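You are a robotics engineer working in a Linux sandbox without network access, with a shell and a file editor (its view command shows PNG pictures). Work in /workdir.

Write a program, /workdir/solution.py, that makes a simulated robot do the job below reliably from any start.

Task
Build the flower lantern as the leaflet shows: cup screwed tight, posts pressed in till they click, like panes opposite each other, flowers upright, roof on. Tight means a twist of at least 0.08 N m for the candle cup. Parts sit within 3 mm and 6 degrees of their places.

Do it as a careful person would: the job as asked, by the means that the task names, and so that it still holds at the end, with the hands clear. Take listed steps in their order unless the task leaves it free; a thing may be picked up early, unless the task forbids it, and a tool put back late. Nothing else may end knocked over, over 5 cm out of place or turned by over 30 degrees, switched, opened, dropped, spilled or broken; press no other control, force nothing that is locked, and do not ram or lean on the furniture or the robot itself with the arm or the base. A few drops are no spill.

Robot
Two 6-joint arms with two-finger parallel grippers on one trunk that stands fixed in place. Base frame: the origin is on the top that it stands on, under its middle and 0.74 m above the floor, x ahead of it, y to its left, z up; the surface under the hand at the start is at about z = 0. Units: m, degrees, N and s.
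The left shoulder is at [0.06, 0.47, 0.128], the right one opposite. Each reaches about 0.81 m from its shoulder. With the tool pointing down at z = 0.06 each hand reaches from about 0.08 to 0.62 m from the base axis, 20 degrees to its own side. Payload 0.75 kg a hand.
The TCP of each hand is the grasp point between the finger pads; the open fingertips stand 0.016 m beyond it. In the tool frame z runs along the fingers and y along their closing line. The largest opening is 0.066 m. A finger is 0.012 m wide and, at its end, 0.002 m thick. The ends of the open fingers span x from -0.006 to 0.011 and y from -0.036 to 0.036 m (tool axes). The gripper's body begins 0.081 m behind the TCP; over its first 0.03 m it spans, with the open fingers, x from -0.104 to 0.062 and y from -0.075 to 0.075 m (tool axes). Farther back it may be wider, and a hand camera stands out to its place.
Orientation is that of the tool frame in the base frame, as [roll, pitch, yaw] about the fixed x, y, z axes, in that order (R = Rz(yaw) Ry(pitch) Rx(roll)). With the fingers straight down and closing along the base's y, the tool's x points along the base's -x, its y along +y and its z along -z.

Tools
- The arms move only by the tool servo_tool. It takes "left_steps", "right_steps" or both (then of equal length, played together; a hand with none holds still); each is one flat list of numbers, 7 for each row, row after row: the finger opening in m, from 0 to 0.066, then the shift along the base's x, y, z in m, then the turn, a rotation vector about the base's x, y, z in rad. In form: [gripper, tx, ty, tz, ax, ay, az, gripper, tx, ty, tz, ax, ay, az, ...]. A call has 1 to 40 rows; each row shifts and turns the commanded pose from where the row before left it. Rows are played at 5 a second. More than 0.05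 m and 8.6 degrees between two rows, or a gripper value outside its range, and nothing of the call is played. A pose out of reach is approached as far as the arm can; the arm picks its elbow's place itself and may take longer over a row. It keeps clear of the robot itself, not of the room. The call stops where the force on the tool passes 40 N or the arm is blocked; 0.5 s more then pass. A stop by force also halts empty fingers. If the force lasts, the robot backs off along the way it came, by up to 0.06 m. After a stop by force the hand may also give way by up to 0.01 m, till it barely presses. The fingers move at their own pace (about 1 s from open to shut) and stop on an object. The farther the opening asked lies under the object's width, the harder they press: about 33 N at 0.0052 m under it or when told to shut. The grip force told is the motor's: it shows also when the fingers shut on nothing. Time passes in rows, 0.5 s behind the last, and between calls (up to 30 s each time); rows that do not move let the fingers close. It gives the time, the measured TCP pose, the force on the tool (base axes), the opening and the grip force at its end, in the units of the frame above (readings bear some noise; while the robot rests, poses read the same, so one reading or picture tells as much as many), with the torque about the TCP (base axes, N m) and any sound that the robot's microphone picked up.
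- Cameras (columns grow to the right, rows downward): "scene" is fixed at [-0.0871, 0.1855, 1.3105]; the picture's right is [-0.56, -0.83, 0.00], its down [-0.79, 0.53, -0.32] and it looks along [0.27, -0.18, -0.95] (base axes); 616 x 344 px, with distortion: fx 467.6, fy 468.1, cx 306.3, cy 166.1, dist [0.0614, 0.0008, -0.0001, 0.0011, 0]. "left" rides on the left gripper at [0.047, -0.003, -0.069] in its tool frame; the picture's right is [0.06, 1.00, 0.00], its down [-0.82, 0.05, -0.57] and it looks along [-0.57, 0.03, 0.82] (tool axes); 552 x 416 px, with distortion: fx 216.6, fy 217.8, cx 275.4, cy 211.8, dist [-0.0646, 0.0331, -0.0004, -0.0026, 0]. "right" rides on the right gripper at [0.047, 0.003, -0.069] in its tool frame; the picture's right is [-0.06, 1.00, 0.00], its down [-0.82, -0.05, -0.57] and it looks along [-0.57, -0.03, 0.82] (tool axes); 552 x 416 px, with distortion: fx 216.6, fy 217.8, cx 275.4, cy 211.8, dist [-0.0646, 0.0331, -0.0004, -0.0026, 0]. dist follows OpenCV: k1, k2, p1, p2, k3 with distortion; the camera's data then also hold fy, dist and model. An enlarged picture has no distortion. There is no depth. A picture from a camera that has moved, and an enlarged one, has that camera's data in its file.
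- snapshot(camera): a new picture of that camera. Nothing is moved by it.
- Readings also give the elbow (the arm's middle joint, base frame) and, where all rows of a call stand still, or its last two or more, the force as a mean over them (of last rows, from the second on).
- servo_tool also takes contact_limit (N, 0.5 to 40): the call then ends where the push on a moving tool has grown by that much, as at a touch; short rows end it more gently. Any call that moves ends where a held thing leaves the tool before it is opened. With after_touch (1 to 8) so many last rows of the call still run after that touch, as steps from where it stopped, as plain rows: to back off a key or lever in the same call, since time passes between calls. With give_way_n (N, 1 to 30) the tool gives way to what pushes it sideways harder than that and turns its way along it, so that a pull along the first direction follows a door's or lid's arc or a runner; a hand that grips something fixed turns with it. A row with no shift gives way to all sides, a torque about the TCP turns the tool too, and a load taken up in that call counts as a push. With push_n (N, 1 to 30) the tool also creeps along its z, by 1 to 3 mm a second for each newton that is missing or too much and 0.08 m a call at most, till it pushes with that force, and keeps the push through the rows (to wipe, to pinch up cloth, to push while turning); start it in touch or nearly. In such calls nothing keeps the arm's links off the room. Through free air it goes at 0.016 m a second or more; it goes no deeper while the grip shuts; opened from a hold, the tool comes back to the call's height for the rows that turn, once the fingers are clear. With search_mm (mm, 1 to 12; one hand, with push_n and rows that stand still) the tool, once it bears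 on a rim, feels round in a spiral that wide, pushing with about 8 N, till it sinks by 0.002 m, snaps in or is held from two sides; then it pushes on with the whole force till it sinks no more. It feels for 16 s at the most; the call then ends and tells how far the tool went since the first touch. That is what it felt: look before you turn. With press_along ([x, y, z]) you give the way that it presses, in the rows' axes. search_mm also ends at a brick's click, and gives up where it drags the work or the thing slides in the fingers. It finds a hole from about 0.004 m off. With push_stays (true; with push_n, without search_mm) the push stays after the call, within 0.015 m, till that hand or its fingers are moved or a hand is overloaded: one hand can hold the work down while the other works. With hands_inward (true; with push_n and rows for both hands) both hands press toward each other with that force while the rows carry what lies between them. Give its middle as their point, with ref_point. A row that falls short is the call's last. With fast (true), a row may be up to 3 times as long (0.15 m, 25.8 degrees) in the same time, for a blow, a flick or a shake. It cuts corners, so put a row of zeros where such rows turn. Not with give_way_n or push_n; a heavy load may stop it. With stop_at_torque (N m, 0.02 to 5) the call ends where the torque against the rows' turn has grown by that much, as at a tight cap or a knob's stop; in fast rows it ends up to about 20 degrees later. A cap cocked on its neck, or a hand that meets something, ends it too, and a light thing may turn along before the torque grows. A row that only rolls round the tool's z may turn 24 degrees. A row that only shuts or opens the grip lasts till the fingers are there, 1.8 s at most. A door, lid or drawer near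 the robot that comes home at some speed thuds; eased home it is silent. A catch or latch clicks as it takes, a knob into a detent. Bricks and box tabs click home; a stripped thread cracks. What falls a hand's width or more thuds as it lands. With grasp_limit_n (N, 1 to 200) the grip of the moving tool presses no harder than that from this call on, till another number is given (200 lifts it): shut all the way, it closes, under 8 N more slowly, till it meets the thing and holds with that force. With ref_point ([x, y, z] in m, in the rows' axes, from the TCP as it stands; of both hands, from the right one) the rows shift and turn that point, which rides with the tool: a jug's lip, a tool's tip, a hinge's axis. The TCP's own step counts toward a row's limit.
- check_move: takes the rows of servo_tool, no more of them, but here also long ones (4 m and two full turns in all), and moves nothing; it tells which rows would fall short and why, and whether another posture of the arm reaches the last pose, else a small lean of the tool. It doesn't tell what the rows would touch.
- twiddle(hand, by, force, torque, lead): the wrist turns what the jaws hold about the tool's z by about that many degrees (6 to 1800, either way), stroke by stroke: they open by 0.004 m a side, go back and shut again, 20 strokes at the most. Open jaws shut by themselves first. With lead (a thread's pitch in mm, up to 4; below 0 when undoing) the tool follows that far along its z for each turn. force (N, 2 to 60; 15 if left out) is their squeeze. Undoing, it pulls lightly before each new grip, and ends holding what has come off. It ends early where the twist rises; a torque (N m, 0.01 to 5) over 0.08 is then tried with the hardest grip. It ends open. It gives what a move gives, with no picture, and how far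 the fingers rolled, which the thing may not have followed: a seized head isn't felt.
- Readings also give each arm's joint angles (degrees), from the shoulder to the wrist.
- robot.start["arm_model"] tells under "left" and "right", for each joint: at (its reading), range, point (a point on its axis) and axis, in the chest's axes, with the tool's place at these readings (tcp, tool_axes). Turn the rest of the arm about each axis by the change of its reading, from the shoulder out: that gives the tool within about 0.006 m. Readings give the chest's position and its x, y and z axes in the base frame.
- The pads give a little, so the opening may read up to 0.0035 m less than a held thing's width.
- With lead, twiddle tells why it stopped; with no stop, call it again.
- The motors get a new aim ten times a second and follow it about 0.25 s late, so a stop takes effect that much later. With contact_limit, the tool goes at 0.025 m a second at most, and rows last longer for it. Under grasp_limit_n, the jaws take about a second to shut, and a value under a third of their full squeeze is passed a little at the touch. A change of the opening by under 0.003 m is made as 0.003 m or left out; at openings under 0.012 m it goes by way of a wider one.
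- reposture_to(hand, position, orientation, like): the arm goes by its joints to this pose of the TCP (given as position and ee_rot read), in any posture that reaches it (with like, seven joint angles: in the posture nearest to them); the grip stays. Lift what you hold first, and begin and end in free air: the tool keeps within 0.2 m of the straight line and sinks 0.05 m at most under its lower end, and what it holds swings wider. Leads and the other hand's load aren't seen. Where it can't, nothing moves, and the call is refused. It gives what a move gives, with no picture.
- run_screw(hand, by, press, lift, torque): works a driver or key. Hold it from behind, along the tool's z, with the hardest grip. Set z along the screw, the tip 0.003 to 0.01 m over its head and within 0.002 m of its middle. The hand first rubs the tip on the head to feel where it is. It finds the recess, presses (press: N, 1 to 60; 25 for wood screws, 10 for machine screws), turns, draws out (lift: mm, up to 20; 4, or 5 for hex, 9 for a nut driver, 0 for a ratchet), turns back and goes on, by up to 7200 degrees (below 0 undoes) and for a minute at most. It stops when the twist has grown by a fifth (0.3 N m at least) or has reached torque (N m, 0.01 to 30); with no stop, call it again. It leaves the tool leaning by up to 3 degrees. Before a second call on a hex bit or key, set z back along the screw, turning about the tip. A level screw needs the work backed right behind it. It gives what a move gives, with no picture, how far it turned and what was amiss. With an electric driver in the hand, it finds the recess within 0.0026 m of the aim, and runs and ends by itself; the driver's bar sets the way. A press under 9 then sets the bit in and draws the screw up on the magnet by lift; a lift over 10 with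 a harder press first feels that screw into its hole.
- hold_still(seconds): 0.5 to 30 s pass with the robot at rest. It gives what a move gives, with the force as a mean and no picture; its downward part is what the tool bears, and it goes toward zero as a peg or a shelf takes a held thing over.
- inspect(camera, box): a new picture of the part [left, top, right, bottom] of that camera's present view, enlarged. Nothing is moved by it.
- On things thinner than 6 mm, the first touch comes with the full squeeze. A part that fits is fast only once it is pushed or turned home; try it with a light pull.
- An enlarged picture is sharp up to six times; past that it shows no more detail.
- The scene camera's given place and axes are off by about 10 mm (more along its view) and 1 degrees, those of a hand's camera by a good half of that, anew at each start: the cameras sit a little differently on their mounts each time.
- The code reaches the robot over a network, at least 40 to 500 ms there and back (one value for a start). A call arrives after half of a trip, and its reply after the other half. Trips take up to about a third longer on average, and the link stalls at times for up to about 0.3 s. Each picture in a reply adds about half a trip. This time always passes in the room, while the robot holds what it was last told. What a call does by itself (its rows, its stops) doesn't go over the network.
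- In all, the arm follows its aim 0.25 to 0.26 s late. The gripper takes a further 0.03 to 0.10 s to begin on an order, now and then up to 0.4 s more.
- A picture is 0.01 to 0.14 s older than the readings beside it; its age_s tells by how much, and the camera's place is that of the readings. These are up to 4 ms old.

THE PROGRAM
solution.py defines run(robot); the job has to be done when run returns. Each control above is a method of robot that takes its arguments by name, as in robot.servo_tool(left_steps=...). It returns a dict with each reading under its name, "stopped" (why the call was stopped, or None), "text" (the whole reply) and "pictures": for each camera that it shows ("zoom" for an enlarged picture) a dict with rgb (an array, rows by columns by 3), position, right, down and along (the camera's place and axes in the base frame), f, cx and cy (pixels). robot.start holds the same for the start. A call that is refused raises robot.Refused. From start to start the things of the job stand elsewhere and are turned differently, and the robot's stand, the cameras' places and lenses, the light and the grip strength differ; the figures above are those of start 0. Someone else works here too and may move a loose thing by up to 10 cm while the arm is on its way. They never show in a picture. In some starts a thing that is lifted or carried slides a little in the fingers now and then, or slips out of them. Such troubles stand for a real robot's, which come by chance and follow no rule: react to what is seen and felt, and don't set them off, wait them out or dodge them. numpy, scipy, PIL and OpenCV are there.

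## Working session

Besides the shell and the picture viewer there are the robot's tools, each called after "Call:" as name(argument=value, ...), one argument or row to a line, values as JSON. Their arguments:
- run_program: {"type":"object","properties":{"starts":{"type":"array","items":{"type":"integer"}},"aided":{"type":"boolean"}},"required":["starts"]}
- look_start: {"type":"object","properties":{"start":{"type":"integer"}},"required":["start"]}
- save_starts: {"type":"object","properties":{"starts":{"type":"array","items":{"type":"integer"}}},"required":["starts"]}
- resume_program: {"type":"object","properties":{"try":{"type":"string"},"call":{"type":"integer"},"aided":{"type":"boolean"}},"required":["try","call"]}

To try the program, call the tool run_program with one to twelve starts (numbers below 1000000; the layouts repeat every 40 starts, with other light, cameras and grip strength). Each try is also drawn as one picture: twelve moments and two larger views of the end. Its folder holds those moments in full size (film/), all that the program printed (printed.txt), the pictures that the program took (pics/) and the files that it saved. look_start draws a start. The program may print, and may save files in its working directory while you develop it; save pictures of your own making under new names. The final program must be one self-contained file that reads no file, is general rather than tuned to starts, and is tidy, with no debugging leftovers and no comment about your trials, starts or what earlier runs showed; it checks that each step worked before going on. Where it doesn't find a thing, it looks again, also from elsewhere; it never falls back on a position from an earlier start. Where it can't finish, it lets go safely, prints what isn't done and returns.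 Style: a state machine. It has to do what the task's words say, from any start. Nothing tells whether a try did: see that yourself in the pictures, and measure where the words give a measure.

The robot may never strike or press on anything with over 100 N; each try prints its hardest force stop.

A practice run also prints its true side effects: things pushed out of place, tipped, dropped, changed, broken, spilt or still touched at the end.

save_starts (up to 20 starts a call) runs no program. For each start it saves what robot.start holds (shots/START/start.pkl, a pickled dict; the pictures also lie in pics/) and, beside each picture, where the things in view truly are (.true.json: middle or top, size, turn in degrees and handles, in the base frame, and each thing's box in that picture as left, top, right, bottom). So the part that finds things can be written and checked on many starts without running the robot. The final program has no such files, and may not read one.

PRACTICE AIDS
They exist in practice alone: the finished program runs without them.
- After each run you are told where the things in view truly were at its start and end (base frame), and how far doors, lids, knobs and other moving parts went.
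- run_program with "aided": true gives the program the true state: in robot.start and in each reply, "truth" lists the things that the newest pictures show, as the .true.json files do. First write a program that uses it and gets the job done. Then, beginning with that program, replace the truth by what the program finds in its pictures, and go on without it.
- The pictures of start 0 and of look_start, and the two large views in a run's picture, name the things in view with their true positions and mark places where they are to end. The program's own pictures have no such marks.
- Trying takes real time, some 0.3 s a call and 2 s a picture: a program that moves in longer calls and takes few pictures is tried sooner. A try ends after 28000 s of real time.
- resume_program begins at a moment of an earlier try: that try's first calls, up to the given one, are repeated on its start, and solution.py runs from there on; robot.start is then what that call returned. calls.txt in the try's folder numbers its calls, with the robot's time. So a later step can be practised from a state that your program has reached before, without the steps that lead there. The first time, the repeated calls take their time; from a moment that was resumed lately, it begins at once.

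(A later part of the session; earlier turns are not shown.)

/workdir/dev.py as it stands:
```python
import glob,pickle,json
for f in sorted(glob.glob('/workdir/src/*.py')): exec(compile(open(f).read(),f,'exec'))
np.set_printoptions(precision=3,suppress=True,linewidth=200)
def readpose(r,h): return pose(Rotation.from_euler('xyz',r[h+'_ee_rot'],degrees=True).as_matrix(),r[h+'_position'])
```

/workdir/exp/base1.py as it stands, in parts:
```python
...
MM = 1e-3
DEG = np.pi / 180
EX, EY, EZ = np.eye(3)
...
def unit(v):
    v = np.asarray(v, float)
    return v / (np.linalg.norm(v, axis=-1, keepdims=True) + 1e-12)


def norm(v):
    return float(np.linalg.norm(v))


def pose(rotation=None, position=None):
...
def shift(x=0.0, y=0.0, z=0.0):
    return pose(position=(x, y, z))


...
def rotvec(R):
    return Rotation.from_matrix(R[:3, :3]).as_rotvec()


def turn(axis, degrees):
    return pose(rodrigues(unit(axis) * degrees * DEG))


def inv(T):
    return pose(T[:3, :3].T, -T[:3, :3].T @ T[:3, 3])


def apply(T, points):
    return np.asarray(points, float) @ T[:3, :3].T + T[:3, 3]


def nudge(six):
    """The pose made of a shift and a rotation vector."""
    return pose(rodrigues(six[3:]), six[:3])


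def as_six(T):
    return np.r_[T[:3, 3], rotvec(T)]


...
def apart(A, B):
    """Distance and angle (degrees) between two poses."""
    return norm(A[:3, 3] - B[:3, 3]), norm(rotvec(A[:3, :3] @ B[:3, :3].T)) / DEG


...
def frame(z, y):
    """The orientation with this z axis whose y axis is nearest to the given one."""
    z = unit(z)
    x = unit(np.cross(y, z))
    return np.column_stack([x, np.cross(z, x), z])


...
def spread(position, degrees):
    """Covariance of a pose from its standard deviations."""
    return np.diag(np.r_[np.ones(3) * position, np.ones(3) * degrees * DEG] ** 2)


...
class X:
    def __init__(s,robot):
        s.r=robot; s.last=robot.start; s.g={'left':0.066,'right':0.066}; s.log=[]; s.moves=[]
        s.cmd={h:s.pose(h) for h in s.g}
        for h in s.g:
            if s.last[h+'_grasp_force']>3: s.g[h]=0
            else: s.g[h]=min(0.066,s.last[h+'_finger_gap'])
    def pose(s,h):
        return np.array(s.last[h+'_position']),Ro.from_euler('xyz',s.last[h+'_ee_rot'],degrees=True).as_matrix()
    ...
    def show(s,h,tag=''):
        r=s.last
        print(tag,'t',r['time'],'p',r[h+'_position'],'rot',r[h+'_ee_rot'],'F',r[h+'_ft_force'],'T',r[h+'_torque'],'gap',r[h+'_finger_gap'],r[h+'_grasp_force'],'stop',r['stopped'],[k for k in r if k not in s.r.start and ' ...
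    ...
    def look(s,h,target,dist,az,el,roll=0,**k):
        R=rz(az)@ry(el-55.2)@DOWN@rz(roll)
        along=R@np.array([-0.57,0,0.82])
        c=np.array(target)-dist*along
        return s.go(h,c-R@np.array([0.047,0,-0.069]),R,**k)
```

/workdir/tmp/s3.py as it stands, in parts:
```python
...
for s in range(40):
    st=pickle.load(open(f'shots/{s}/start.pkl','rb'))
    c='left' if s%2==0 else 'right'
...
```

View /workdir/tmp/m.png

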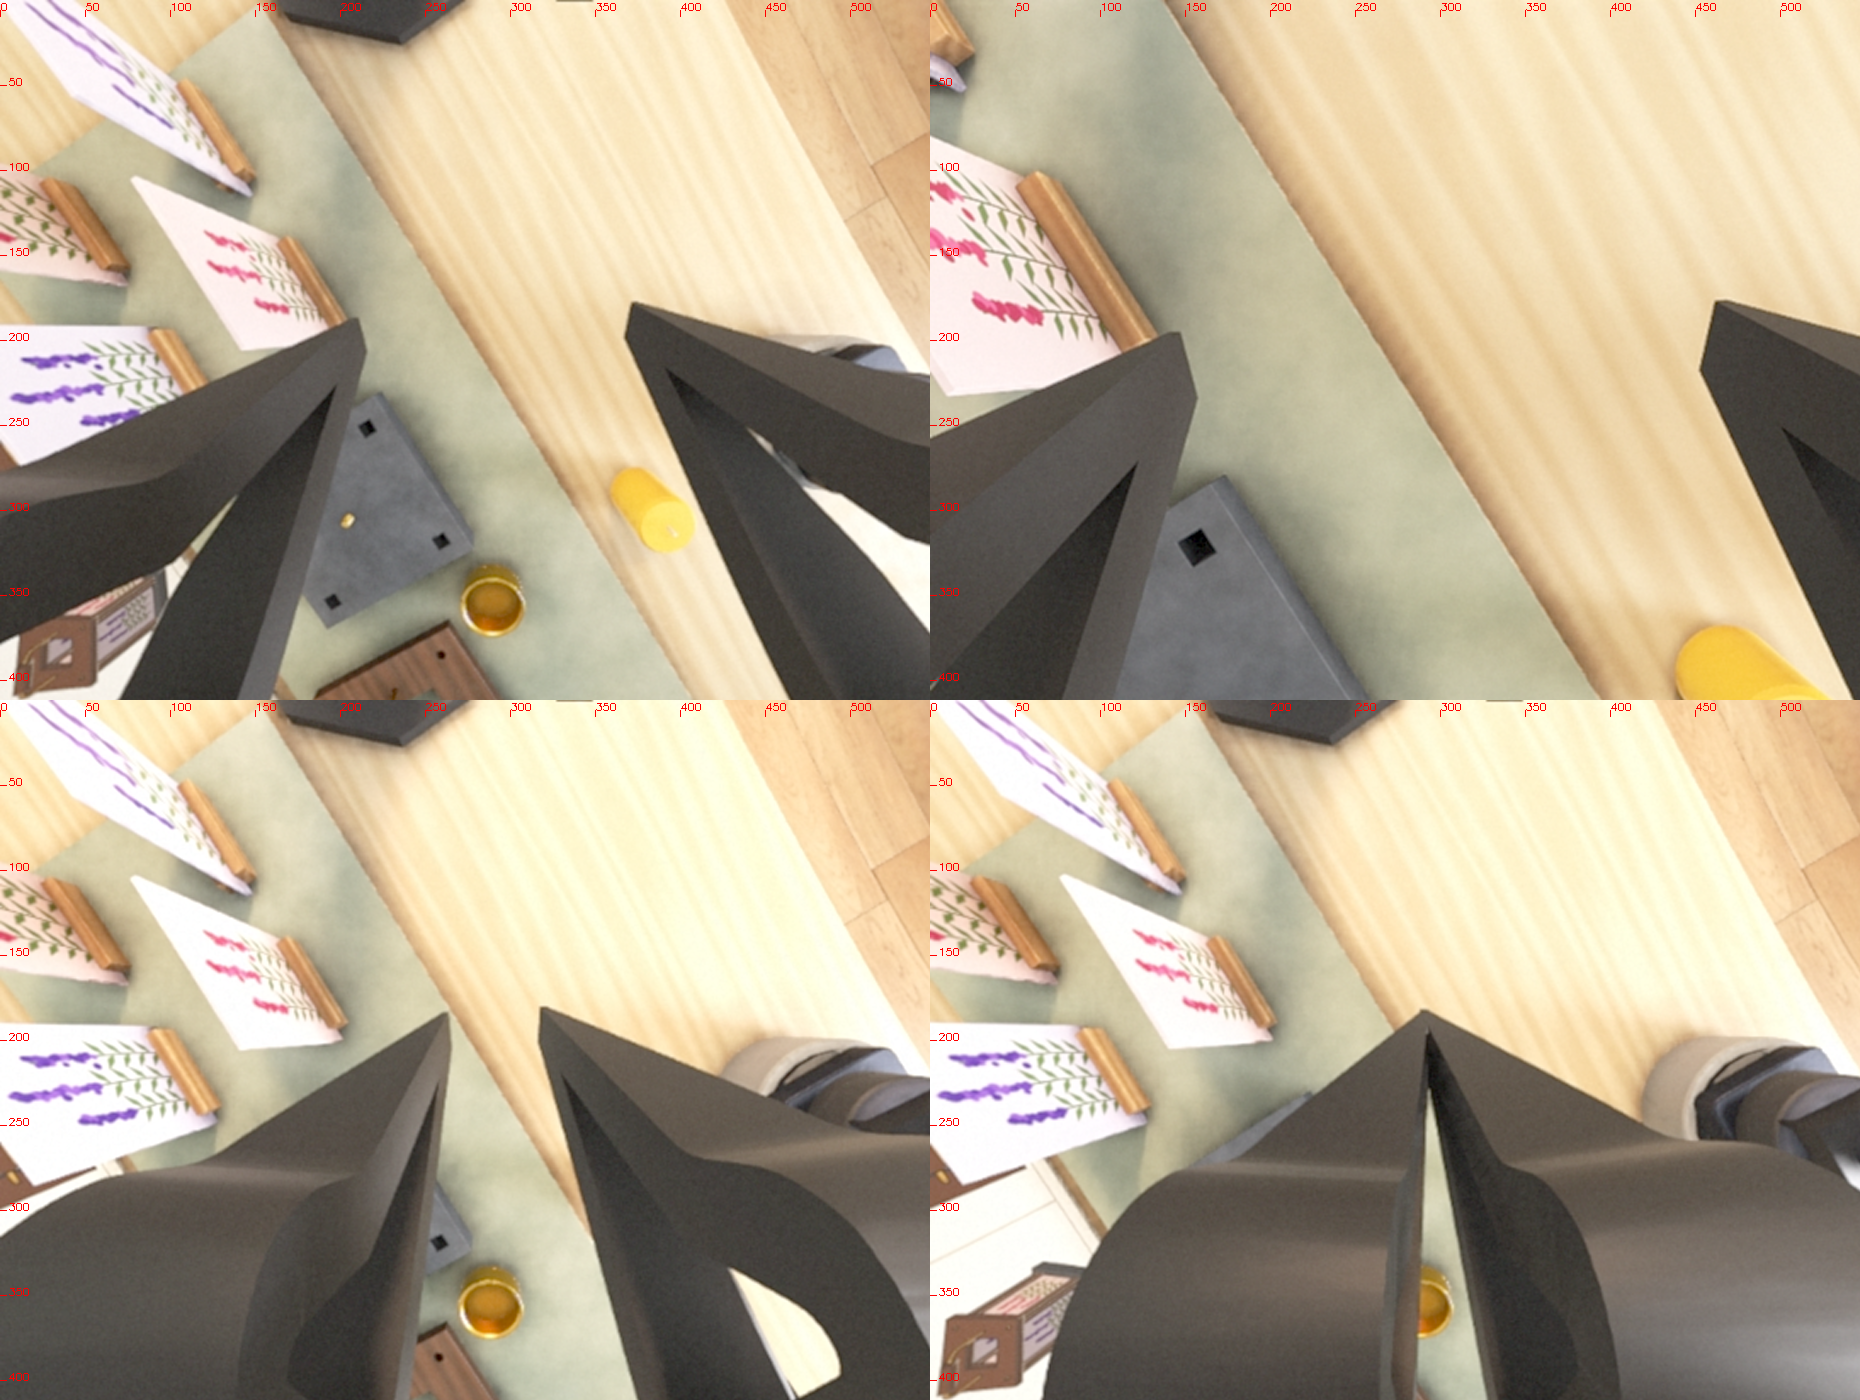

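```bash
cd /workdir; cat > src/c_shapes.py <<'E'

# ---------------------------------------------------------------- shapes

# How a material differs from what lies round it, in (lightness, redness, yellowness).
ANY = (0.0, 0.0, 0.0)
DARK = (-1.0, 0.0, 0.0)
SLATE = (-0.7, 0.0, -0.7)
WALNUT = (-0.35, 0.93, 0.0)
BRASS = (0.0, 0.25, 0.97)
BEECH = (0.0, 0.8, 0.6)
PAPER = (0.8, 0.0, -0.6)
FELT = (-0.3, -0.85, -0.45)


class Shape:
    """Points on the edges of a rigid thing, and the solids with which it hides other things."""

    def __init__(self):
        self.parts = []      # point, tangent, the two faces' normals, tint, crease weight, step, rank
        self.boxes = []      # centre, half sizes
        self.rods = []       # first end, second end, radius
        self.outlines = []   # rods whose outline is an edge, with their tint
        self._table = None

    def _add(self, points, tangents, first, second, tint, crease, step):
        n = len(points)
        rank = np.abs(np.arange(n) - n // 2)
        self.parts.append(np.column_stack([
            points, *(np.broadcast_to(np.array(v, float), (n, 3)) for v in (tangents, first, second, tint)),
            np.full(n, crease), np.full(n, step), rank]))

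    def edge(self, a, b, first, second, tint=ANY, crease=0.5):
        """A straight edge between two faces.  A negative crease weight marks the rim of a dark hole."""
        a, b = np.array(a, float), np.array(b, float)
        length = norm(b - a)
        n = max(1, int(length / MM) - 1)
        at = (np.arange(n) - (n - 1) / 2) * MM + length / 2
        self._add(a + at[:, None] * unit(b - a), unit(b - a), first, second, tint, crease, MM)

    def ring(self, centre, axis, radius, tint=ANY, crease=0.5, hole=False):
        """The rim of a rod's end, or of a round hole, in a face that looks along the axis."""
        n = max(16, int(2 * np.pi * radius / MM))
        u = unit(np.cross(axis, EX if abs(axis[0]) < 0.9 else EY))
        a = np.arange(n)[:, None] * 2 * np.pi / n
        out = np.cos(a) * u + np.sin(a) * np.cross(axis, u)
        self._add(centre + radius * out, np.cross(axis, out), axis, -out if hole else out, tint, crease,
                  2 * np.pi * radius / n)

    def box(self, centre, size, tint=ANY, crease=0.5, edges=True, solid=True, skip=()):
        """A box; no edges are made on the faces in skip, given as (axis, sign)."""
        centre, half = np.array(centre, float), np.array(size, float) / 2
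        if solid:
            self.boxes.append((centre, half))
        for k, si, sj in itertools.product(range(3), (-1, 1), (-1, 1)) if edges else ():
            i, j = (k + 1) % 3, (k + 2) % 3
            if (i, si) not in skip and (j, sj) not in skip:
                first, second, along = si * np.eye(3)[i], sj * np.eye(3)[j], np.eye(3)[k] * half
                middle = centre + (first + second) * half
                self.edge(middle - along, middle + along, first, second, tint, crease)

    def square_hole(self, centre, size, tint=DARK, crease=-1.0):
        for inward in (EX, EY, -EX, -EY):
            middle, along = centre - inward * size / 2, np.cross(EZ, inward) * size / 2
            self.edge(middle - along, middle + along, EZ, inward, tint, crease)

    def rod(self, a, b, radius, tint=ANY, ends=(True, True), crease=0.5, solid=True):
        a, b = np.array(a, float), np.array(b, float)
        if solid:
            self.rods.append((a, b, radius))
        self.outlines.append((a, b, radius, tint))
        for end, other, wanted in ((a, b, ends[0]), (b, a, ends[1])):
            if wanted:
                self.ring(end, unit(end - other), radius, tint, crease)

    def samples(self, eye, focal, gap):
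        """The edge points that face an eye, about gap pixels apart.

        Gives points, tangents, the side on which the tint lies, tints and weights.
        """
        if self._table is None:
            self._table = np.vstack(self.parts) if self.parts else np.zeros((0, 18))
        table = self._table
        for a, b, radius, tint in self.outlines:
            axis = unit(b - a)
            across = (eye - a) - axis * ((eye - a) @ axis)
            if norm(across) > radius * 1.05:
                cosine = radius / norm(across)
                for side in (-1, 1):
                    out = unit(across) * cosine + side * np.cross(axis, unit(across)) * np.sqrt(1 - cosine ** 2)
                    line = Shape()
                    line.edge(a + out * radius, b + out * radius, unit(across), unit(out - unit(across)), tint)
                    table = np.vstack([table, line.parts[0]])
        ray = eye - table[:, :3]
        distance = np.linalg.norm(ray, axis=1)
        ray /= distance[:, None]
        first, second = (ray * table[:, 6:9]).sum(1) > 0, (ray * table[:, 9:12]).sum(1) > 0
        pixels = table[:, 16] * focal / distance * np.linalg.norm(np.cross(table[:, 3:6], ray), axis=1)
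        stride = np.maximum(1, np.round(gap / (pixels + 1e-3)))
        hole = table[:, 15] < 0
        weight = np.where(hole, first * -table[:, 15], np.where(first & second, table[:, 15], 1.0 * (first | second)))
        keep = (weight > 0) & (table[:, 17] % stride == 0)
        inward = np.where(hole[:, None], table[:, 9:12], -np.where(first[:, None], table[:, 9:12], table[:, 6:9]))
        tint = table[:, 12:15] * (hole | (first != second))[:, None]
        return table[keep, :3], table[keep, 3:6], inward[keep], tint[keep], weight[keep]

    def hides(self, eye, points, grow=-0.3 * MM):
        """Which points lie behind this shape's solids; all in its own frame."""
        hidden = np.zeros(len(points), bool)
        ray = points - eye
        ray = np.where(np.abs(ray) < 1e-9, 1e-9, ray)
        for centre, half in self.boxes:
            a, b = (centre - half - grow - eye) / ray, (centre + half + grow - eye) / ray
            enter, leave = np.minimum(a, b).max(1), np.maximum(a, b).min(1)
            hidden |= (enter < leave) & (enter < 1) & (leave > 0)
        for a, b, radius in self.rods:
            axis = unit(b - a)
            height, rise = (eye - a) @ axis, ray @ axis
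            rise = np.where(np.abs(rise) < 1e-9, 1e-9, rise)
            off, run = (eye - a) - height * axis, ray - rise[:, None] * axis
            qa, qb = (run ** 2).sum(1) + 1e-15, run @ off
            square = qb ** 2 - qa * (off @ off - (radius + grow) ** 2)
            root = np.sqrt(np.maximum(square, 0))
            low, high = (-grow - height) / rise, (norm(b - a) + grow - height) / rise
            enter = np.maximum((-qb - root) / qa, np.minimum(low, high))
            leave = np.minimum((-qb + root) / qa, np.maximum(low, high))
            hidden |= (square > 0) & (enter < leave) & (enter < 1) & (leave > 0)
        return hidden

E
cat > src/e_vision.py <<'E'

# ---------------------------------------------------------------- pictures and edge fitting

class Body:
    """Something with a pose, and a covariance (in its own axes) that tells how well that is known."""

    def __init__(self, shape, T, cov=None):
        self.shape, self.T, self.cov = shape, T, cov


class View:
    """A picture, taken by the camera body eye."""

    def __init__(self, picture, eye):
        self.rgb, self.eye = picture['rgb'], eye
        self.focal = np.array([picture['f'], picture.get('fy', picture['f'])])
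        self.centre = np.array([picture['cx'], picture['cy']])
        self.lens = np.array(picture.get('dist', np.zeros(5)), float)
        self.height, self.width = self.rgb.shape[:2]
        self.blocked = np.zeros((self.height, self.width), np.uint8)
        mix = np.array([[0.3, 0.5, 0.2], [1.0, -1.0, 0.0], [0.35, 0.35, -0.7]], np.float32)
        self.colour = cv2.GaussianBlur(self.rgb.astype(np.float32) @ mix.T, (0, 0), 0.6)

    def pixels(self, points):
        """Where points given in the camera's frame lie in the picture."""
        depth = np.maximum(points[:, 2], 1e-4)
        x, y = points[:, 0] / depth, points[:, 1] / depth
        k1, k2, p1, p2, k3 = self.lens
        r2 = np.minimum(x * x + y * y, 9.0)
        gain = 1 + r2 * (k1 + r2 * (k2 + r2 * k3))
        return np.column_stack([x * gain + 2 * p1 * x * y + p2 * (r2 + 2 * x * x),
                                y * gain + p1 * (r2 + 2 * y * y) + 2 * p2 * x * y]) * self.focal + self.centre

    def project(self, points):
        return self.pixels(apply(inv(self.eye.T), np.reshape(points, (-1, 3))))

    def rays(self, pixels):
        """The directions, in the base frame, in which pixels look."""
        matrix = np.array([[self.focal[0], 0, self.centre[0]], [0, self.focal[1], self.centre[1]], [0, 0, 1]])
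        flat = cv2.undistortPoints(np.array(pixels, float).reshape(-1, 1, 2), matrix, self.lens).reshape(-1, 2)
        return unit(np.column_stack([flat, np.ones(len(flat))])) @ self.eye.T[:3, :3].T

    def on_level(self, pixels, z):
        """The points at height z that pixels show."""
        rays, origin = self.rays(pixels), self.eye.T[:3, 3]
        return origin + rays * ((z - origin[2]) / np.minimum(rays[:, 2], -1e-3))[:, None]

    def clear(self, pixels, border=3):
        """Which pixels lie in the picture and are not behind a finger."""
        u, v = np.clip(np.round(pixels), -1, 1e4).astype(int).T
        inside = (u >= border) & (v >= border) & (u < self.width - border) & (v < self.height - border)
        return inside & (self.blocked[v * inside, u * inside] == 0)

    def block(self, points, margin):
        """Marks the convex outline of points, given in the camera's frame, as not to be used."""
        points = points[points[:, 2] > 4 * MM]
        if len(points) >= 3:
            flat = points[:, :2] / points[:, 2:]
            corners = flat[cv2.convexHull(flat.astype(np.float32), returnPoints=False).ravel()]
            rim = np.vstack([np.linspace(a, b, 12, endpoint=False) for a, b in zip(corners, np.roll(corners, -1, 0))])
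            outline = np.clip(self.pixels(np.column_stack([rim, np.ones(len(rim))])), -2e4, 2e4)
            outline = np.round(outline).astype(np.int32)
            cv2.fillPoly(self.blocked, [outline], 1)
            cv2.polylines(self.blocked, [outline], True, 1, max(1, int(2 * margin)))

    def read(self, pixels, image=None):
        pixels = pixels.astype(np.float32)
        return cv2.remap(self.colour if image is None else image, pixels[..., 0], pixels[..., 1], cv2.INTER_LINEAR,
                         borderMode=cv2.BORDER_REPLICATE)


class Match:
    """A body's edge points in one view, each with the picture's edges that could belong to it."""

    PEAKS = 5

    def __init__(self, view, body, hiders, gap=4.0):
        self.view, self.body = view, body
        to_camera = inv(view.eye.T) @ body.T
        eye = inv(to_camera)[:3, 3]
        points, tangents, inward, tint, weight = body.shape.samples(eye, view.focal[0], gap)
        seen = apply(to_camera, points)
        keep = (seen[:, 2] > 15 * MM) & view.clear(view.pixels(seen))
        for other in {id(b): b for b in (body, *hiders)}.values():
            to_other = inv(other.T) @ body.T
            keep[keep] = ~other.shape.hides(apply(to_other, eye), apply(to_other, points[keep]))
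        self.points, self.tint, self.weight, seen = points[keep], tint[keep], weight[keep], seen[keep]
        self.at = view.pixels(seen)
        along = unit(view.pixels(seen + 1e-5 * tangents[keep] @ to_camera[:3, :3].T) - self.at)
        self.normal = along[:, ::-1] * (1, -1)
        side = view.pixels(seen + 1e-5 * inward[keep] @ to_camera[:3, :3].T) - self.at
        self.normal *= np.where((self.normal * side).sum(1) < 0, -1, 1)[:, None]
        self.offsets = self.strength = None

    def linear(self):
        """How far each point has moved across its edge, and how that changes with the body's and the eye's pose."""
        to_camera = inv(self.view.eye.T) @ self.body.T
        seen = apply(to_camera, self.points)
        at = self.view.pixels(seen)
        slope = np.column_stack([((self.view.pixels(seen + 1e-6 * e) - at) * self.normal).sum(1) * 1e6
                                 for e in np.eye(3)])
        own = slope @ to_camera[:3, :3]
        return (((at - self.at) * self.normal).sum(1), np.hstack([own, np.cross(self.points, own)]),
                -np.hstack([slope, np.cross(seen, slope)]))

    def search(self, reach):
        """Finds the strongest changes of colour within reach pixels across each edge point."""
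        n, far = len(self.at), int(np.ceil(reach.max())) + 2
        steps = np.arange(-far, far + 1.0)
        line = self.at[:, None] + steps[None, :, None] * self.normal[:, None]
        along = self.normal[:, None, ::-1] * (1.2, -1.2)
        profile = (self.view.read(line) + self.view.read(line + along) + self.view.read(line - along)) / 3
        change = np.gradient(profile, axis=1) / (0.35 + profile[..., :1] / 200)
        size = np.linalg.norm(change, axis=2) + 1e-6
        agree = (change * self.tint[:, None]).sum(2) / size
        usable = self.view.clear(line.reshape(-1, 2), 1).reshape(n, -1) & (np.abs(steps) <= reach[:, None])
        left, middle, right = size[:, :-2], size[:, 1:-1], size[:, 2:]
        peak = (middle > left) & (middle >= right) & usable[:, 1:-1]
        fraction = 0.5 * (left - right) / np.minimum(left - 2 * middle + right, -1e-6)
        favour = np.where(self.tint.any(1)[:, None], np.clip(0.6 + 1.2 * agree[:, 1:-1], 0.1, 1), 0.8)
        strength = peak * favour * middle ** 2 / (middle ** 2 + 25) * (0.6 + 0.4 * middle / (middle + 20))
        best = np.argsort(-strength, axis=1)[:, :self.PEAKS]
        self.strength = np.take_along_axis(strength, best, 1)
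        self.offsets = np.take_along_axis(steps[1:-1] + np.clip(fraction, -0.5, 0.5), best, 1)


class Fit:
    """Moves the free bodies (cameras among them) till their edges lie on those of the pictures.

    pairs lists (view, body).  Afterwards support[body] is the share of a body's edge points that found an edge.
    """

    NOISE = 1.0      # pixels, for one edge point
    STRAY = 0.08     # strength of "no edge here"

    def __init__(self, pairs, free, hiders=(), rounds=2, tries=1200):
        self.pairs, self.free, self.hiders = pairs, list(free), hiders
        self.prior = [body.T.copy() for body in self.free]
        size = 6 * len(self.free)
        self.cov = np.zeros((size, size))
        for k, body in enumerate(self.free):
            self.cov[6 * k:6 * k + 6, 6 * k:6 * k + 6] = body.cov + 1e-12 * np.eye(6)
        self.stiffness = np.linalg.inv(self.cov)
        self.information = np.zeros((size, size))
        self.support, self.count, self.matches = {}, {}, []
        for k in range(rounds + 1):
            if not self._match(wide=k == 0):
                break
            if k == 0:
                self._move(self._explore(tries))
            else:
                for width in (1.5, 0.7) if k == 1 else (0.7,):
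                    self._linearise()
                    self._move(self._settle(np.zeros(size), [width] * 3))
        self._report()

    def _match(self, wide):
        matches = [Match(view, body, self.hiders, 6.0 if wide else 4.0) for view, body in self.pairs]
        self.matches = [m for m in matches if len(m.at)]
        if not self.matches:
            return False
        self._linearise()
        doubt = np.sqrt(((self.slopes @ self.cov) * self.slopes).sum(1))
        self.doubt = float(np.median(doubt))
        reach = np.clip(3 * doubt + 3, 4, 70) if wide else np.clip(3 * doubt + 3, 4, 6)
        for match, part in zip(self.matches, np.split(reach, np.cumsum([len(m.at) for m in self.matches])[:-1])):
            match.search(part)
        self.offsets = np.vstack([m.offsets for m in self.matches])
        self.strength = np.vstack([m.strength for m in self.matches])
        self.weight = np.concatenate([m.weight for m in self.matches])
        return True

    def _linearise(self):
        gone, rows = [], []
        for match in self.matches:
            distance, by_body, by_eye = match.linear()
            row = np.zeros((len(distance), 6 * len(self.free)))
            for k, body in enumerate(self.free):
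                row[:, 6 * k:6 * k + 6] += (body is match.body) * by_body + (body is match.view.eye) * by_eye
            gone.append(distance)
            rows.append(row)
        self.gone, self.slopes = np.concatenate(gone), np.vstack(rows)
        self.drift = np.concatenate([as_six(inv(T) @ body.T) for T, body in zip(self.prior, self.free)])

    def _likeness(self, step, width):
        miss = self.offsets - (self.gone + self.slopes @ step)[:, None]
        return self.strength * np.exp(-0.5 * (miss / width) ** 2), miss

    def _score(self, step, width):
        like = self._likeness(step, width)[0].max(1)
        off = self.drift + step
        return self.weight @ np.log1p(like / self.STRAY) / 4 - 0.5 * off @ self.stiffness @ off

    def _settle(self, step, widths):
        for width in widths:
            like, miss = self._likeness(step, width)
            total = like.sum(1)
            weight = self.weight * total / (total + self.STRAY) / max(self.NOISE, width) ** 2
            pull = (like * miss).sum(1) / (total + 1e-12)
            self.information = self.slopes.T @ (self.slopes * weight[:, None])
            step = step + np.linalg.solve(self.information + self.stiffness,
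                                          self.slopes.T @ (weight * pull) - self.stiffness @ (self.drift + step))
        return step

    def _explore(self, tries):
        """Tries many poses drawn from the prior, settles the best of them and keeps the winner."""
        size = len(self.drift)
        first = float(np.clip(self.doubt / 3, 1.2, 6.0))
        grid = np.arange(-80.0, 81.0)
        table = (self.strength[..., None] * np.exp(-0.5 * ((self.offsets[..., None] - grid) / first) ** 2)).max(1)
        table = (np.log1p(table / self.STRAY) * self.weight[:, None]).astype(np.float32)
        draws = np.random.default_rng(0).normal(size=(tries, size)) * 1.2
        steps = draws @ np.linalg.cholesky(self.cov).T
        index = np.clip(np.round(steps @ self.slopes.T + 80), 0, 160).astype(int)
        scores = table[np.arange(len(table)), index].sum(1) / 4 - 0.25 * (draws ** 2).sum(1)
        widths = np.repeat(np.geomspace(first, 1.0, 4), 2)
        seeds = [np.zeros(size), *steps[np.argsort(-scores)[:8]]]
        return max((self._settle(seed, widths) for seed in seeds), key=lambda step: self._score(step, 1.0))

    def _move(self, step):
        for k, body in enumerate(self.free):
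            body.T = body.T @ nudge(step[6 * k:6 * k + 6])

    def _report(self):
        self.posterior = np.linalg.inv(self.information + self.stiffness)
        for _, body in self.pairs:
            self.support[body], self.count[body] = 0.0, 0.0
        if self.matches:
            self._linearise()
            like = self._likeness(np.zeros(len(self.drift)), 1.0)[0].max(1)
            found = np.split(like > 0.2, np.cumsum([len(m.at) for m in self.matches])[:-1])
            for match, hits in zip(self.matches, found):
                match.found = hits
                self.support[match.body] += match.weight @ hits
                self.count[match.body] += match.weight.sum()
        for body in self.support:
            self.support[body] /= max(self.count[body], 1.0)

    def covariance(self, body):
        k = 6 * self.free.index(body)
        return self.posterior[k:k + 6, k:k + 6]

E
cat >> dev.py <<'E'
def campose(p):
    R=np.column_stack([p['right'],p['down'],p['along']]); u,_,v=np.linalg.svd(R)
    return pose(u@v,p['position'])
def draw(view,fit=None,bodies=(),hiders=(),sc=2,crop=None,gamma=0.7,mask=False):
    im=((view.rgb[:,:,::-1]/255.)**gamma*255).astype(np.uint8)
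    if mask: im[view.blocked>0]=im[view.blocked>0]//2+np.array([60,0,0],np.uint8)
    im=cv2.resize(im,None,fx=sc,fy=sc,interpolation=cv2.INTER_CUBIC)
    def dot(p,c): cv2.circle(im,(int(((p[0]+.5)*sc-.5)*16),int(((p[1]+.5)*sc-.5)*16)),14,c,-1,cv2.LINE_AA,4)
    for b in bodies:
        for p in Match(view,b,hiders).at: dot(p,(255,255,0))
    if fit is not None:
        for m in fit.matches:
            if m.view is view:
                for p,f in zip(view.project(apply(m.body.T,m.points)),m.found): dot(p,(0,255,0) if f else (0,0,255))
    if crop is not None: im=im[int(crop[1]*sc):int(crop[3]*sc),int(crop[0]*sc):int(crop[2]*sc)]
    return im
def tile(ims,cols,out='/workdir/tmp/m.png'):
    H=max(i.shape[0] for i in ims);W=max(i.shape[1] for i in ims)
    ims=[cv2.copyMakeBorder(i,0,H-i.shape[0],0,W-i.shape[1],0) for i in ims]
    while len(ims)%cols: ims.append(ims[0]*0)
    cv2.imwrite(out,np.vstack([np.hstack(ims[i:i+cols]) for i in range(0,len(ims),cols)]))
E
cat > tmp/fing.py <<'E'
import sys; sys.path.insert(0,'/workdir')
from dev import *
from scipy.optimize import least_squares
def nominal(h):
    s=1 if h=='right' else -1
    return pose(frame([-0.574,-s*0.0344,0.818],[-0.819,-s*0.049,-0.572]),[0.047,0.003*s,-0.069])
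# hand triangulation, start 25 right
D=pickle.load(open('runs/006_start25/log.pkl','rb'))
L=[l for l in D['log'] if l['tag']=='finger' and l['cam']=='right']
v=View(L[0]['pic'],Body(None,nominal('right')))
obs={'near':[(33,372,178),(11,318,181),(-33,211,187),(-11,262.5,184)],'far':[(33,367.5,198),(11,316.5,200),(-33,215.5,207),(-11,265,203)]}
c=v.eye.T[:3,3]
for k,o in obs.items():
    A=[];b=[]
    for y,u,w in o:
        r=v.rays([(u,w)])[0];M=np.eye(3)-np.outer(r,r);A.append(M);b.append(M@(c-[0,y*MM,0]))
    print(k,np.linalg.lstsq(np.vstack(A),np.concatenate(b),rcond=None)[0]*1000)
lines={'E1r':[[(376,177),(552,238)],[(321,180),(510,257)],[(292,182),(435,257)]],'E1l':[[(207,187),(0,280)],[(260,184),(126,268)],[(288,183),(160,275)]],
'E3r':[[(367.5,198),(457,410)],[(316.5,200),(375,410)]],'E3l':[[(215.5,207),(157,410)],[(265,203),(238,410)]]}
for k,o in lines.items():
    N=[unit(np.cross(*v.rays(p))) for p in o]
    d=np.linalg.svd(N)[2][-1]; print(k,d/-d[2])
E
python3 tmp/fing.py
```

```text
near [6.029 6.725 9.459]
far [-3.39   6.663  9.538]
E1r [ 0.027  0.74  -1.   ]
E1l [ 0.153 -0.535 -1.   ]
E3r [-0.483  0.138 -1.   ]
E3l [-0.349 -0.101 -1.   ]
```

```bash
cd /workdir; cat > tmp/fing2.py <<'E'
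import sys; sys.path.insert(0,'/workdir')
from dev import *
from scipy.optimize import least_squares
def edges(p,gap):
    xn,xf,z,t,ex,ey,fx,fy=p
    out=[]
    for s in(1,-1):
        A=np.array([xn,s*(gap/2+t),z]);B=np.array([xn,s*gap/2,z]);C=np.array([xf,s*gap/2,z])
        out+=[(A,A+np.array([ex,s*ey,-1])*0.032),(B,C),(C,C+np.array([fx,s*fy,-1])*0.055)]
    return out
def shape(p,gap):
    sh=Shape()
    for i,(a,b) in enumerate(edges(p,gap)):
        s=1 if i<3 else -1
        inward=[np.array([-1,-s*0.3,-0.6]),np.array([0,s,-0.3]),np.array([0.3,s,0])][i%3]
        sh.edge(a,b,[0.57,0,-0.82],unit(inward),DARK,-1)
    return sh
p=np.array([0.005,-0.0044,0.016,0.0015,0.09,0.64,-0.41,0.1])
sets=[]
for s in range(40):
    st=pickle.load(open(f'shots/{s}/start.pkl','rb'))
    for h in('left','right'):
        N=inv(readpose(st,h))@campose(st['pictures'][h]); sets.append((h,N,[(st['pictures'][h],0.066)]))
for s in(3,12,25):
    D=pickle.load(open(f'runs/006_start{s}/log.pkl','rb'))
    for h in('left','right'):
        L=[l for l in D['log'] if l['tag'].startswith('finger') and l['cam']==h][:6]
        sets.append((h,inv(readpose(L[0]['read'],h))@campose(L[0]['pic']),[(l['pic'],l['read'][h+'_finger_gap']) for l in L]))
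eyes=[Body(None,N.copy(),spread(5*MM,1.0)) for h,N,_ in sets]
for it in range(4):
    data=[];fits=[]
    for (h,N,pics),eye in zip(sets,eyes):
        eye.T=N.copy()
        pairs=[(View(pc,eye),Body(shape(p,g),np.eye(4))) for pc,g in pics]
        f=Fit(pairs,[eye],tries=3000); fits.append(f)
        dd=[]
        for m,(pc,g) in zip(f.matches,pics):
            gone=m.linear()[0];miss=m.offsets-gone[:,None];like=m.strength*np.exp(-.5*(miss/1.5)**2);k=like.argmax(1);ok=like.max(1)>0.3
            uv=m.at+m.normal*m.offsets[np.arange(len(k)),k][:,None]
            E=edges(p,g);d=[np.linalg.norm(np.cross(m.points-a,unit(b-a)),axis=1) for a,b in E];idx=np.argmin(d,0)
            rays=m.view.rays(uv[ok])@eye.T[:3,:3]
            dd.append((g,idx[ok],rays,m.view.focal[0]))
        data.append(dd)
    sup=np.array([np.mean(list(f.support.values())) for f in fits]); good=[i for i in range(len(sets)) if sup[i]>0.75]
    print('support',np.sort(sup)[:8],len(good))
    def res_one(p,i,d):
        T=sets[i][1]@nudge(d);r=[d[:3]/0.004,d[3:]/(0.7*DEG)]
        for g,idx,rays,fo in data[i]:
            E=edges(p,g);n=np.array([unit(np.cross(a-T[:3,3],b-T[:3,3])) for a,b in E])@T[:3,:3]
            r.append((n[idx]*rays).sum(1)*fo/1.0)
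        return np.concatenate(r)
    ds={i:as_six(inv(sets[i][1])@eyes[i].T) for i in good}
    for gn in range(3):
        H=np.zeros((8,8));b=np.zeros(8);keep={}
        for i in good:
            r=res_one(p,i,ds[i]);Jp=np.array([(res_one(p+1e-6*e,i,ds[i])-r)/1e-6 for e in np.eye(8)]).T;Jd=np.array([(res_one(p,i,ds[i]+1e-6*e)-r)/1e-6 for e in np.eye(6)]).T
            Ai=np.linalg.inv(Jd.T@Jd);B=Jp.T@Jd;H+=Jp.T@Jp-B@Ai@B.T;b+=Jp.T@r-B@Ai@Jd.T@r;keep[i]=(Ai,B,Jd.T@r,r)
        dp=-np.linalg.solve(H,b);p=p+dp
        for i in good: ds[i]-=keep[i][0]@(keep[i][2]+keep[i][1].T@dp)
    print(np.round(p,5).tolist(),'sd',np.round(np.sqrt(np.diag(np.linalg.inv(H))),4).tolist(),'rms',np.sqrt(np.mean(np.concatenate([keep[i][3][6:] for i in good])**2)))
for h in('left','right'):
    X=np.array([np.r_[sets[i][1][:3,:3]@ds[i][:3]*1000,ds[i][3:]/DEG] for i in good if sets[i][0]==h]);print(h,X.mean(0),X.std(0),np.abs(X).max(0))
print(np.array([np.r_[sets[i][1][:3,:3]@ds[i][:3]*1000,ds[i][3:]/DEG] for i in (6,7,24,25,50,51,80,81,82,83,84,85)]))
tile([draw(fits[i].matches[k].view,fits[i],sc=1.2) for i,k in((np.argmin(sup),0),(np.argsort(sup)[1],0),(82,0),(82,1),(83,4),(84,5))],3)
E
python3 tmp/fing2.py
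```

```text
support [0.071 0.29  0.392 0.62  0.777 0.836 0.846 0.856] 82
[0.00831, -0.00156, 0.01495, 0.00143, 0.19279, 0.45716, -0.36195, 0.10026] sd [0.0005, 0.0005, 0.0004, 0.0002, 0.0036, 0.0096, 0.0022, 0.0007] rms 0.25236672694217993
support [0.82  0.848 0.859 0.879 0.882 0.898 0.928 0.929] 86
[0.00879, -0.00113, 0.01469, 0.00141, 0.1956, 0.44827, -0.36038, 0.09968] sd [0.0004, 0.0004, 0.0004, 0.0002, 0.0031, 0.0081, 0.002, 0.0006] rms 0.2306673728334914
support [0.811 0.835 0.867 0.879 0.892 0.898 0.912 0.915] 86
[0.00881, -0.00113, 0.01469, 0.00138, 0.19544, 0.44811, -0.36033, 0.09966] sd [0.0004, 0.0004, 0.0004, 0.0002, 0.0032, 0.0082, 0.002, 0.0006] rms 0.2314994385718971
support [0.812 0.825 0.867 0.889 0.892 0.898 0.915 0.919] 86
[0.0088, -0.00113, 0.01469, 0.00139, 0.19555, 0.44792, -0.36033, 0.09967] sd [0.0004, 0.0004, 0.0004, 0.0002, 0.0032, 0.0082, 0.002, 0.0006] rms 0.23006626965534133
left [-0.165 -0.364 -0.282 -0.034  0.23   0.053] [3.951 3.359 4.918 0.329 0.33  0.325] [10.278  8.933  9.82   0.807  1.059  0.707]
right [ 0.165  0.081  0.282  0.011 -0.194  0.084] [4.607 3.78  5.088 0.255 0.362 0.294] [10.013  7.542 16.01   0.702  0.891  0.721]
[[ -1.681   2.825   6.139  -0.103   0.743   0.172]
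 [  0.758  -2.363   3.735  -0.386  -0.891  -0.319]
 [  0.318  -3.569   1.078  -0.352   0.361   0.49 ]
 [ -8.935  -0.947   4.18    0.124  -0.329  -0.29 ]
 [  0.865  -0.135   7.32   -0.162   0.012  -0.413]
 [  3.403  -6.515   5.137  -0.051  -0.509   0.358]
 [ -2.189   2.938   5.963   0.06    0.629   0.177]
 [  2.152  -3.031   3.657  -0.303  -0.865  -0.348]
 [  0.12   -2.991   0.584  -0.399   0.238   0.527]
 [-10.013  -2.093   2.873   0.271  -0.395  -0.395]
 [  0.924  -0.368   7.322  -0.183  -0.085  -0.327]
 [  3.242  -6.051   5.385   0.223  -0.2     0.235]]
```

View /workdir/tmp/m.png

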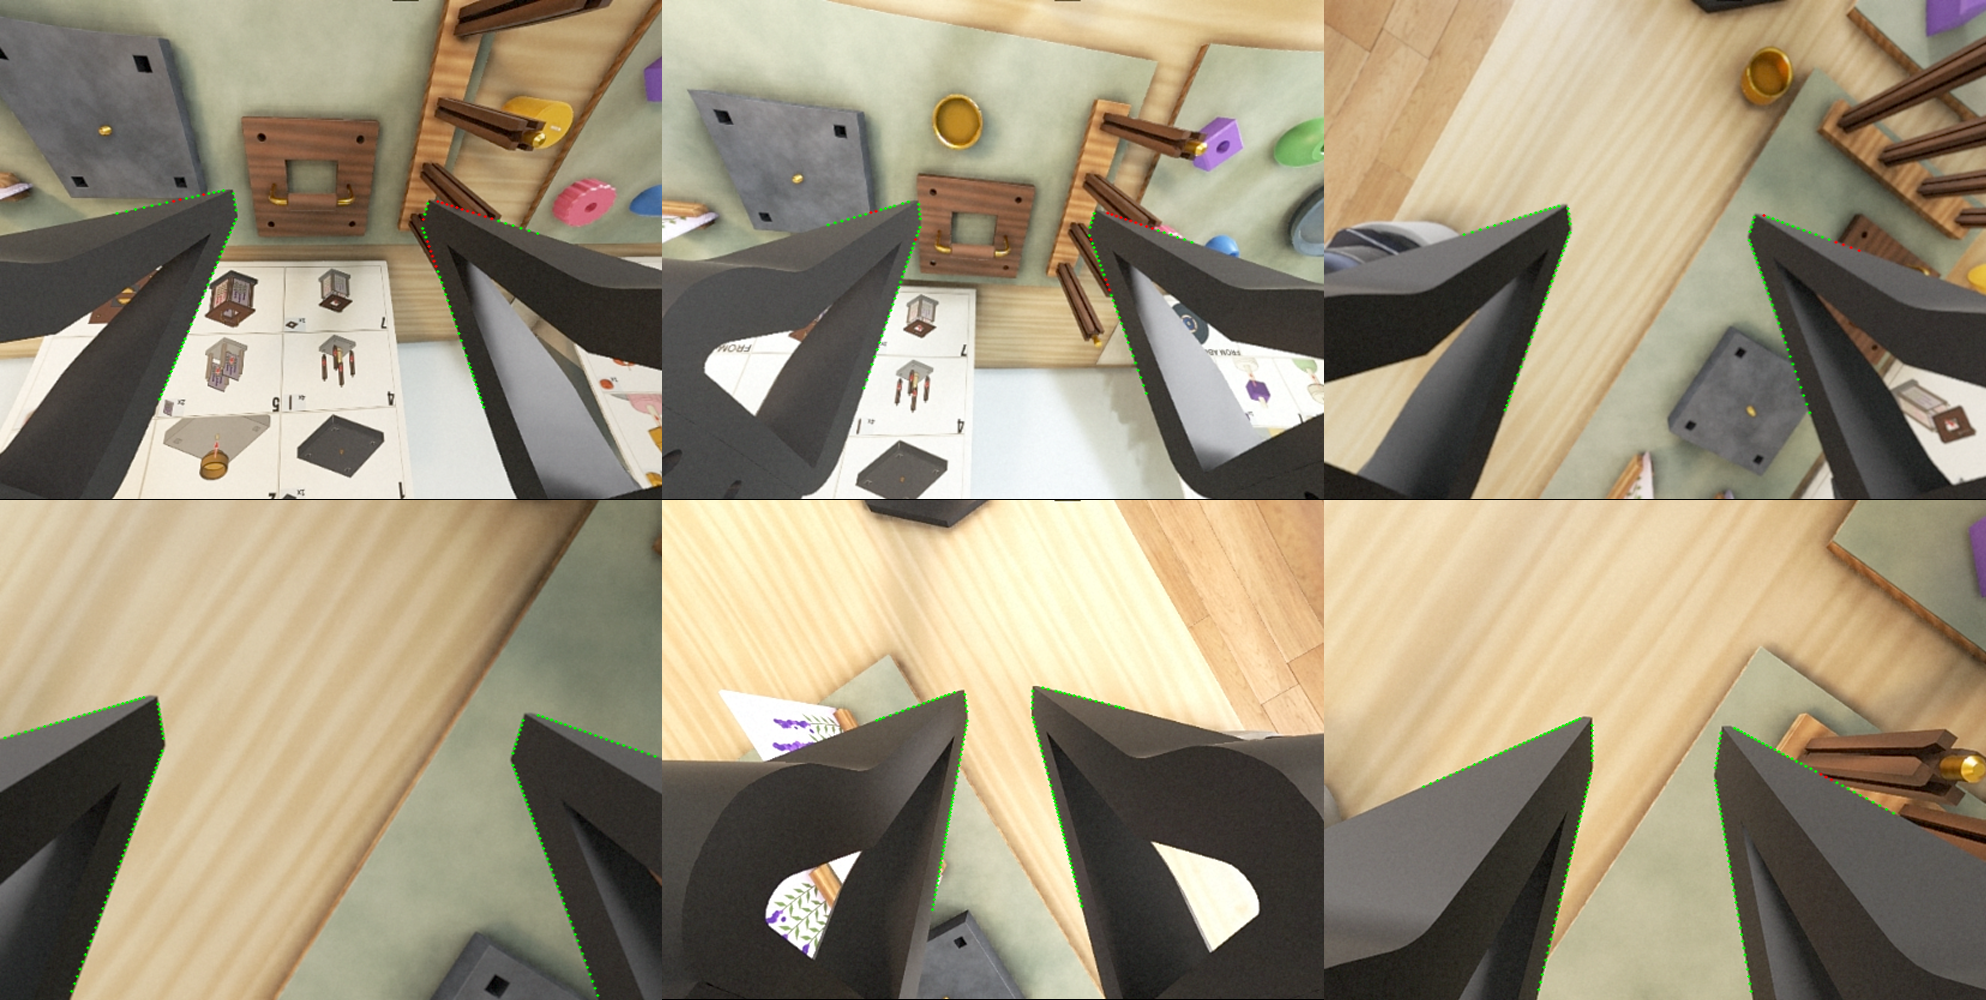

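```bash
cd /workdir; cat > src/d_things.py <<'E'

# ---------------------------------------------------------------- the things of the job
# The board's frame lies on the table under the plinth's middle: x away from the robot, y to its left.

BOARD_TOP = 11 * MM
BOARD_SIZE = np.array([280, 680]) * MM
PLINTH_TOP = 29 * MM
PLINTH_SIDE = 130 * MM
PITCH = 48 * MM            # from the lantern's middle to a post, along x and along y
CORNERS = [(1, -1), (-1, -1), (1, 1), (-1, 1)]
RACK_PLACES = [np.array([x, 305]) * MM for x in (-85, -25, 35, 95)]
STAND_PLACES = [np.array(p) * MM for p in ((60, -155), (-60, -155), (60, -280), (-60, -280))]


def mm(*values):
    return np.array(values, float) * MM


def plinth_shape(hole=10.6):
    shape = Shape()
    shape.box(mm(0, 0, 20), mm(130, 130, 18), SLATE, crease=0.3)
    for x, y in CORNERS:
        shape.square_hole(np.array([x * PITCH, y * PITCH, PLINTH_TOP]), hole * MM, crease=-1.5)
    return shape


def board_shape():
    shape = Shape()
    for out, reach, half in ((EX, 140, 340), (-EX, 140, 340), (EY, 340, 140), (-EY, 340, 140)):
        middle, along = out * reach * MM + EZ * BOARD_TOP, np.cross(EZ, out) * half * MM
        shape.edge(middle - along, middle + along, EZ, -out, FELT, crease=-0.5)
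    return shape


def finger_points(side, gap):
    """Corners of a finger in the tool's frame: those of its blade and those of its root."""
    blade = mm((8.8, 0, 14.7), (-1.1, 0, 14.7), (8.8, 1.4, 14.7), (-1.1, 1.4, 14.7), (17, 4, -27), (17, 20, -27),
               (-30, 8, -66), (-30, 36, -66), (5, 8, -66), (5, 36, -66))
    arc = np.radians([-30, 0, 30, 60, 90, 130, 180])
    root = mm(*[(14 + 17 * np.sin(a), y, -46 + 17 * np.cos(a)) for a in arc for y in (3, 42)])
    return [(points + (0, gap / 2, 0)) * (1, side, 1) for points in (blade, root)]


def finger_shape(gap):
    """The straight parts of the fingers' outline, as the hand's own camera sees them."""
    shape = Shape()
    for side in (-1, 1):
        near, far, outer = finger_points(side, gap)[0][:3]
        for a, b, inward in ((outer, outer + mm(6.26, side * 14.33, -32), (-1, -side * 0.3, -0.6)),
                             (near, far, (0, side, -0.3)),
                             (far, far + mm(-19.82, side * 5.48, -55), (0.3, side, 0))):
            shape.edge(a, b, (0.57, 0, -0.82), unit(inward), DARK, crease=-1.0)
    return shape

E
cat > tmp/kin1.py <<'E'
import sys,time; sys.path.insert(0,'/workdir')
from dev import *
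def mount(D,h):
    L=[l for l in D['log'] if l['tag'].startswith('finger') and l['cam']==h][:6]
    Ns=[as_six(inv(readpose(l['read'],h))@campose(l['pic'])) for l in D['log'] if l['cam']==h]
    N=nudge(np.mean(Ns,0)); print('N sd',np.std(Ns,0)*1000,np.mean(Ns,0)*1000)
    eye=Body(None,N.copy(),spread(5*MM,0.6))
    Fit([(View(l['pic'],eye),Body(finger_shape(l['read'][h+'_finger_gap']),np.eye(4))) for l in L],[eye],tries=3000)
    return N,eye.T
def mask(v,M,gap):
    for s in(-1,1):
        for P in finger_points(s,gap): v.block(apply(inv(M),P),3*v.focal[0]/216)
out=[];ims=[]
for s in(3,12,25):
    D=pickle.load(open(f'runs/006_start{s}/log.pkl','rb'))
    t=[t for t in D['start']['truth'] if 'plinth' in t['name']][0]
    W=shift(*t['centre'][:2])@turn(EZ,t['yaw']+90)
    pl,bd=Body(plinth_shape(),W),Body(board_shape(),W)
    for h in('left','right'):
        N,M=mount(D,h)
        if s==25:
            for l in [l for l in D['log'] if l['tag']=='finger' and l['cam']==h][::2 if h=='left' else 3]:
                v=View(l['pic'],Body(None,M));mask(v,M,l['read'][h+'_finger_gap']);ims.append(draw(v,sc=1,mask=True))
        for l in D['log']:
            if l['tag']!='kin' or l['cam']!=h: continue
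            tool=campose(l['pic'])@inv(N)
            eye=Body(None,tool@M,spread(7*MM,2.5));v=View(l['pic'],eye);mask(v,M,0.066)
            t0=time.time();f=Fit([(v,pl),(v,bd)],[eye],[pl],tries=4000);dt=time.time()-t0
            true=eye.T@inv(M)
            e=np.r_[(true[:3,3]-tool[:3,3])*1000,rotvec(true@inv(tool))/DEG]
            if s==12 and len(out)%3==0: print(s,h,e,round(f.support[pl],2),round(f.support[bd],2),np.sqrt(np.diag(f.covariance(eye)))*[1e3,1e3,1e3,57,57,57],round(dt,2))
            out.append(dict(s=s,h=h,tool=tool,true=true,eye=eye.T,M=M,sup=(f.support[pl],f.support[bd]),cov=f.covariance(eye),l=l,W=W))
            if len(out)%16==1 and len(ims)<12: ims.append(draw(v,f,sc=1))
print(np.sort([o['sup'][0] for o in out])[::6])
pickle.dump(out,open('tmp/kin.pkl','wb'));tile(ims,3)
E
python3 tmp/kin1.py
```

```text
N sd [0.31  0.286 0.203 0.664 1.046 0.728] [  46.922   -2.572  -68.591 -488.803 -461.473 1459.594]
N sd [0.79  0.621 0.556 1.135 2.062 0.782] [  47.369    3.851  -69.535 -468.611 -497.128 1574.872]
N sd [0.238 0.325 0.203 0.846 0.804 0.788] [  47.414   -2.714  -68.597 -490.487 -461.097 1460.849]
12 left [-0.695 -8.484 -5.517  0.778 -3.636  1.244] 0.81 0.89 [0.802 1.381 0.441 0.221 0.119 0.082] 0.03
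12 left [ 0.294 -8.706 -3.176  0.366 -4.206 -0.172] 0.78 0.85 [0.946 1.379 0.479 0.223 0.144 0.141] 0.03
12 left [-2.588 -7.417 -4.417 -0.062 -4.103  0.74 ] 0.98 0.7 [1.043 1.295 0.488 0.201 0.177 0.155] 0.03
12 left [ 1.985 -4.448 -4.456  1.017 -3.377  0.365] 0.77 0.91 [0.589 1.194 0.376 0.207 0.08  0.065] 0.03
12 left [ 1.557 -1.862 -6.212  1.993 -3.308  0.198] 0.98 0.93 [1.426 1.616 0.856 0.222 0.21  0.169] 0.02
12 left [ 1.458 -7.779 -1.373 -1.081 -3.702 -0.896] 0.84 0.81 [1.139 1.728 0.796 0.225 0.17  0.104] 0.02
12 left [ 6.411 -6.366  1.142  0.017 -2.394 -0.486] 0.97 0.9 [1.065 1.529 0.633 0.216 0.144 0.128] 0.02
N sd [1.065 0.826 0.58  1.462 1.345 1.14 ] [  47.882    2.419  -69.516 -469.913 -498.222 1575.298]
12 right [  2.276  -0.802 -12.497  -3.359  -1.243   0.673] 0.85 0.85 [0.818 1.127 0.377 0.212 0.129 0.101] 0.02
12 right [ 8.017  1.586 -1.525 -2.76  -1.34   1.791] 0.93 0.67 [0.672 0.811 0.443 0.159 0.139 0.111] 0.02
12 right [ 4.249  1.514 -5.161 -2.78  -1.766  1.075] 0.74 0.87 [0.731 0.603 0.472 0.146 0.134 0.148] 0.02
12 right [  2.838  -1.823 -10.412  -1.774  -2.15    1.995] 0.96 0.8 [0.888 0.932 0.42  0.17  0.181 0.16 ] 0.03
12 right [ 3.299 -0.908 -9.022 -2.114 -1.782  1.787] 0.96 0.86 [1.129 1.122 0.515 0.187 0.197 0.168] 0.02
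12 right [ 3.369  6.396 -5.43  -2.871 -1.732  1.164] 0.54 0.99 [0.815 0.752 0.315 0.148 0.137 0.139] 0.03
12 right [ 4.374  0.773 -8.414 -2.291 -2.499  1.557] 1.0 0.82 [0.821 1.158 0.337 0.207 0.125 0.112] 0.03
12 right [  6.268  -3.055 -11.208  -0.697  -1.674   2.407] 0.92 0.88 [0.516 0.696 0.457 0.139 0.126 0.09 ] 0.02
N sd [0.196 0.29  0.249 1.206 0.886 0.762] [  46.754   -2.868  -68.554 -490.303 -460.211 1459.137]
N sd [0.584 0.709 0.33  1.333 1.074 0.865] [  46.442    3.035  -69.512 -470.117 -497.559 1573.564]
[0.532 0.653 0.694 0.709 0.739 0.755 0.773 0.782 0.812 0.819 0.844 0.86  0.87  0.895 0.908 0.921 0.934 0.942 0.954 0.96  0.966 0.98 ]
```

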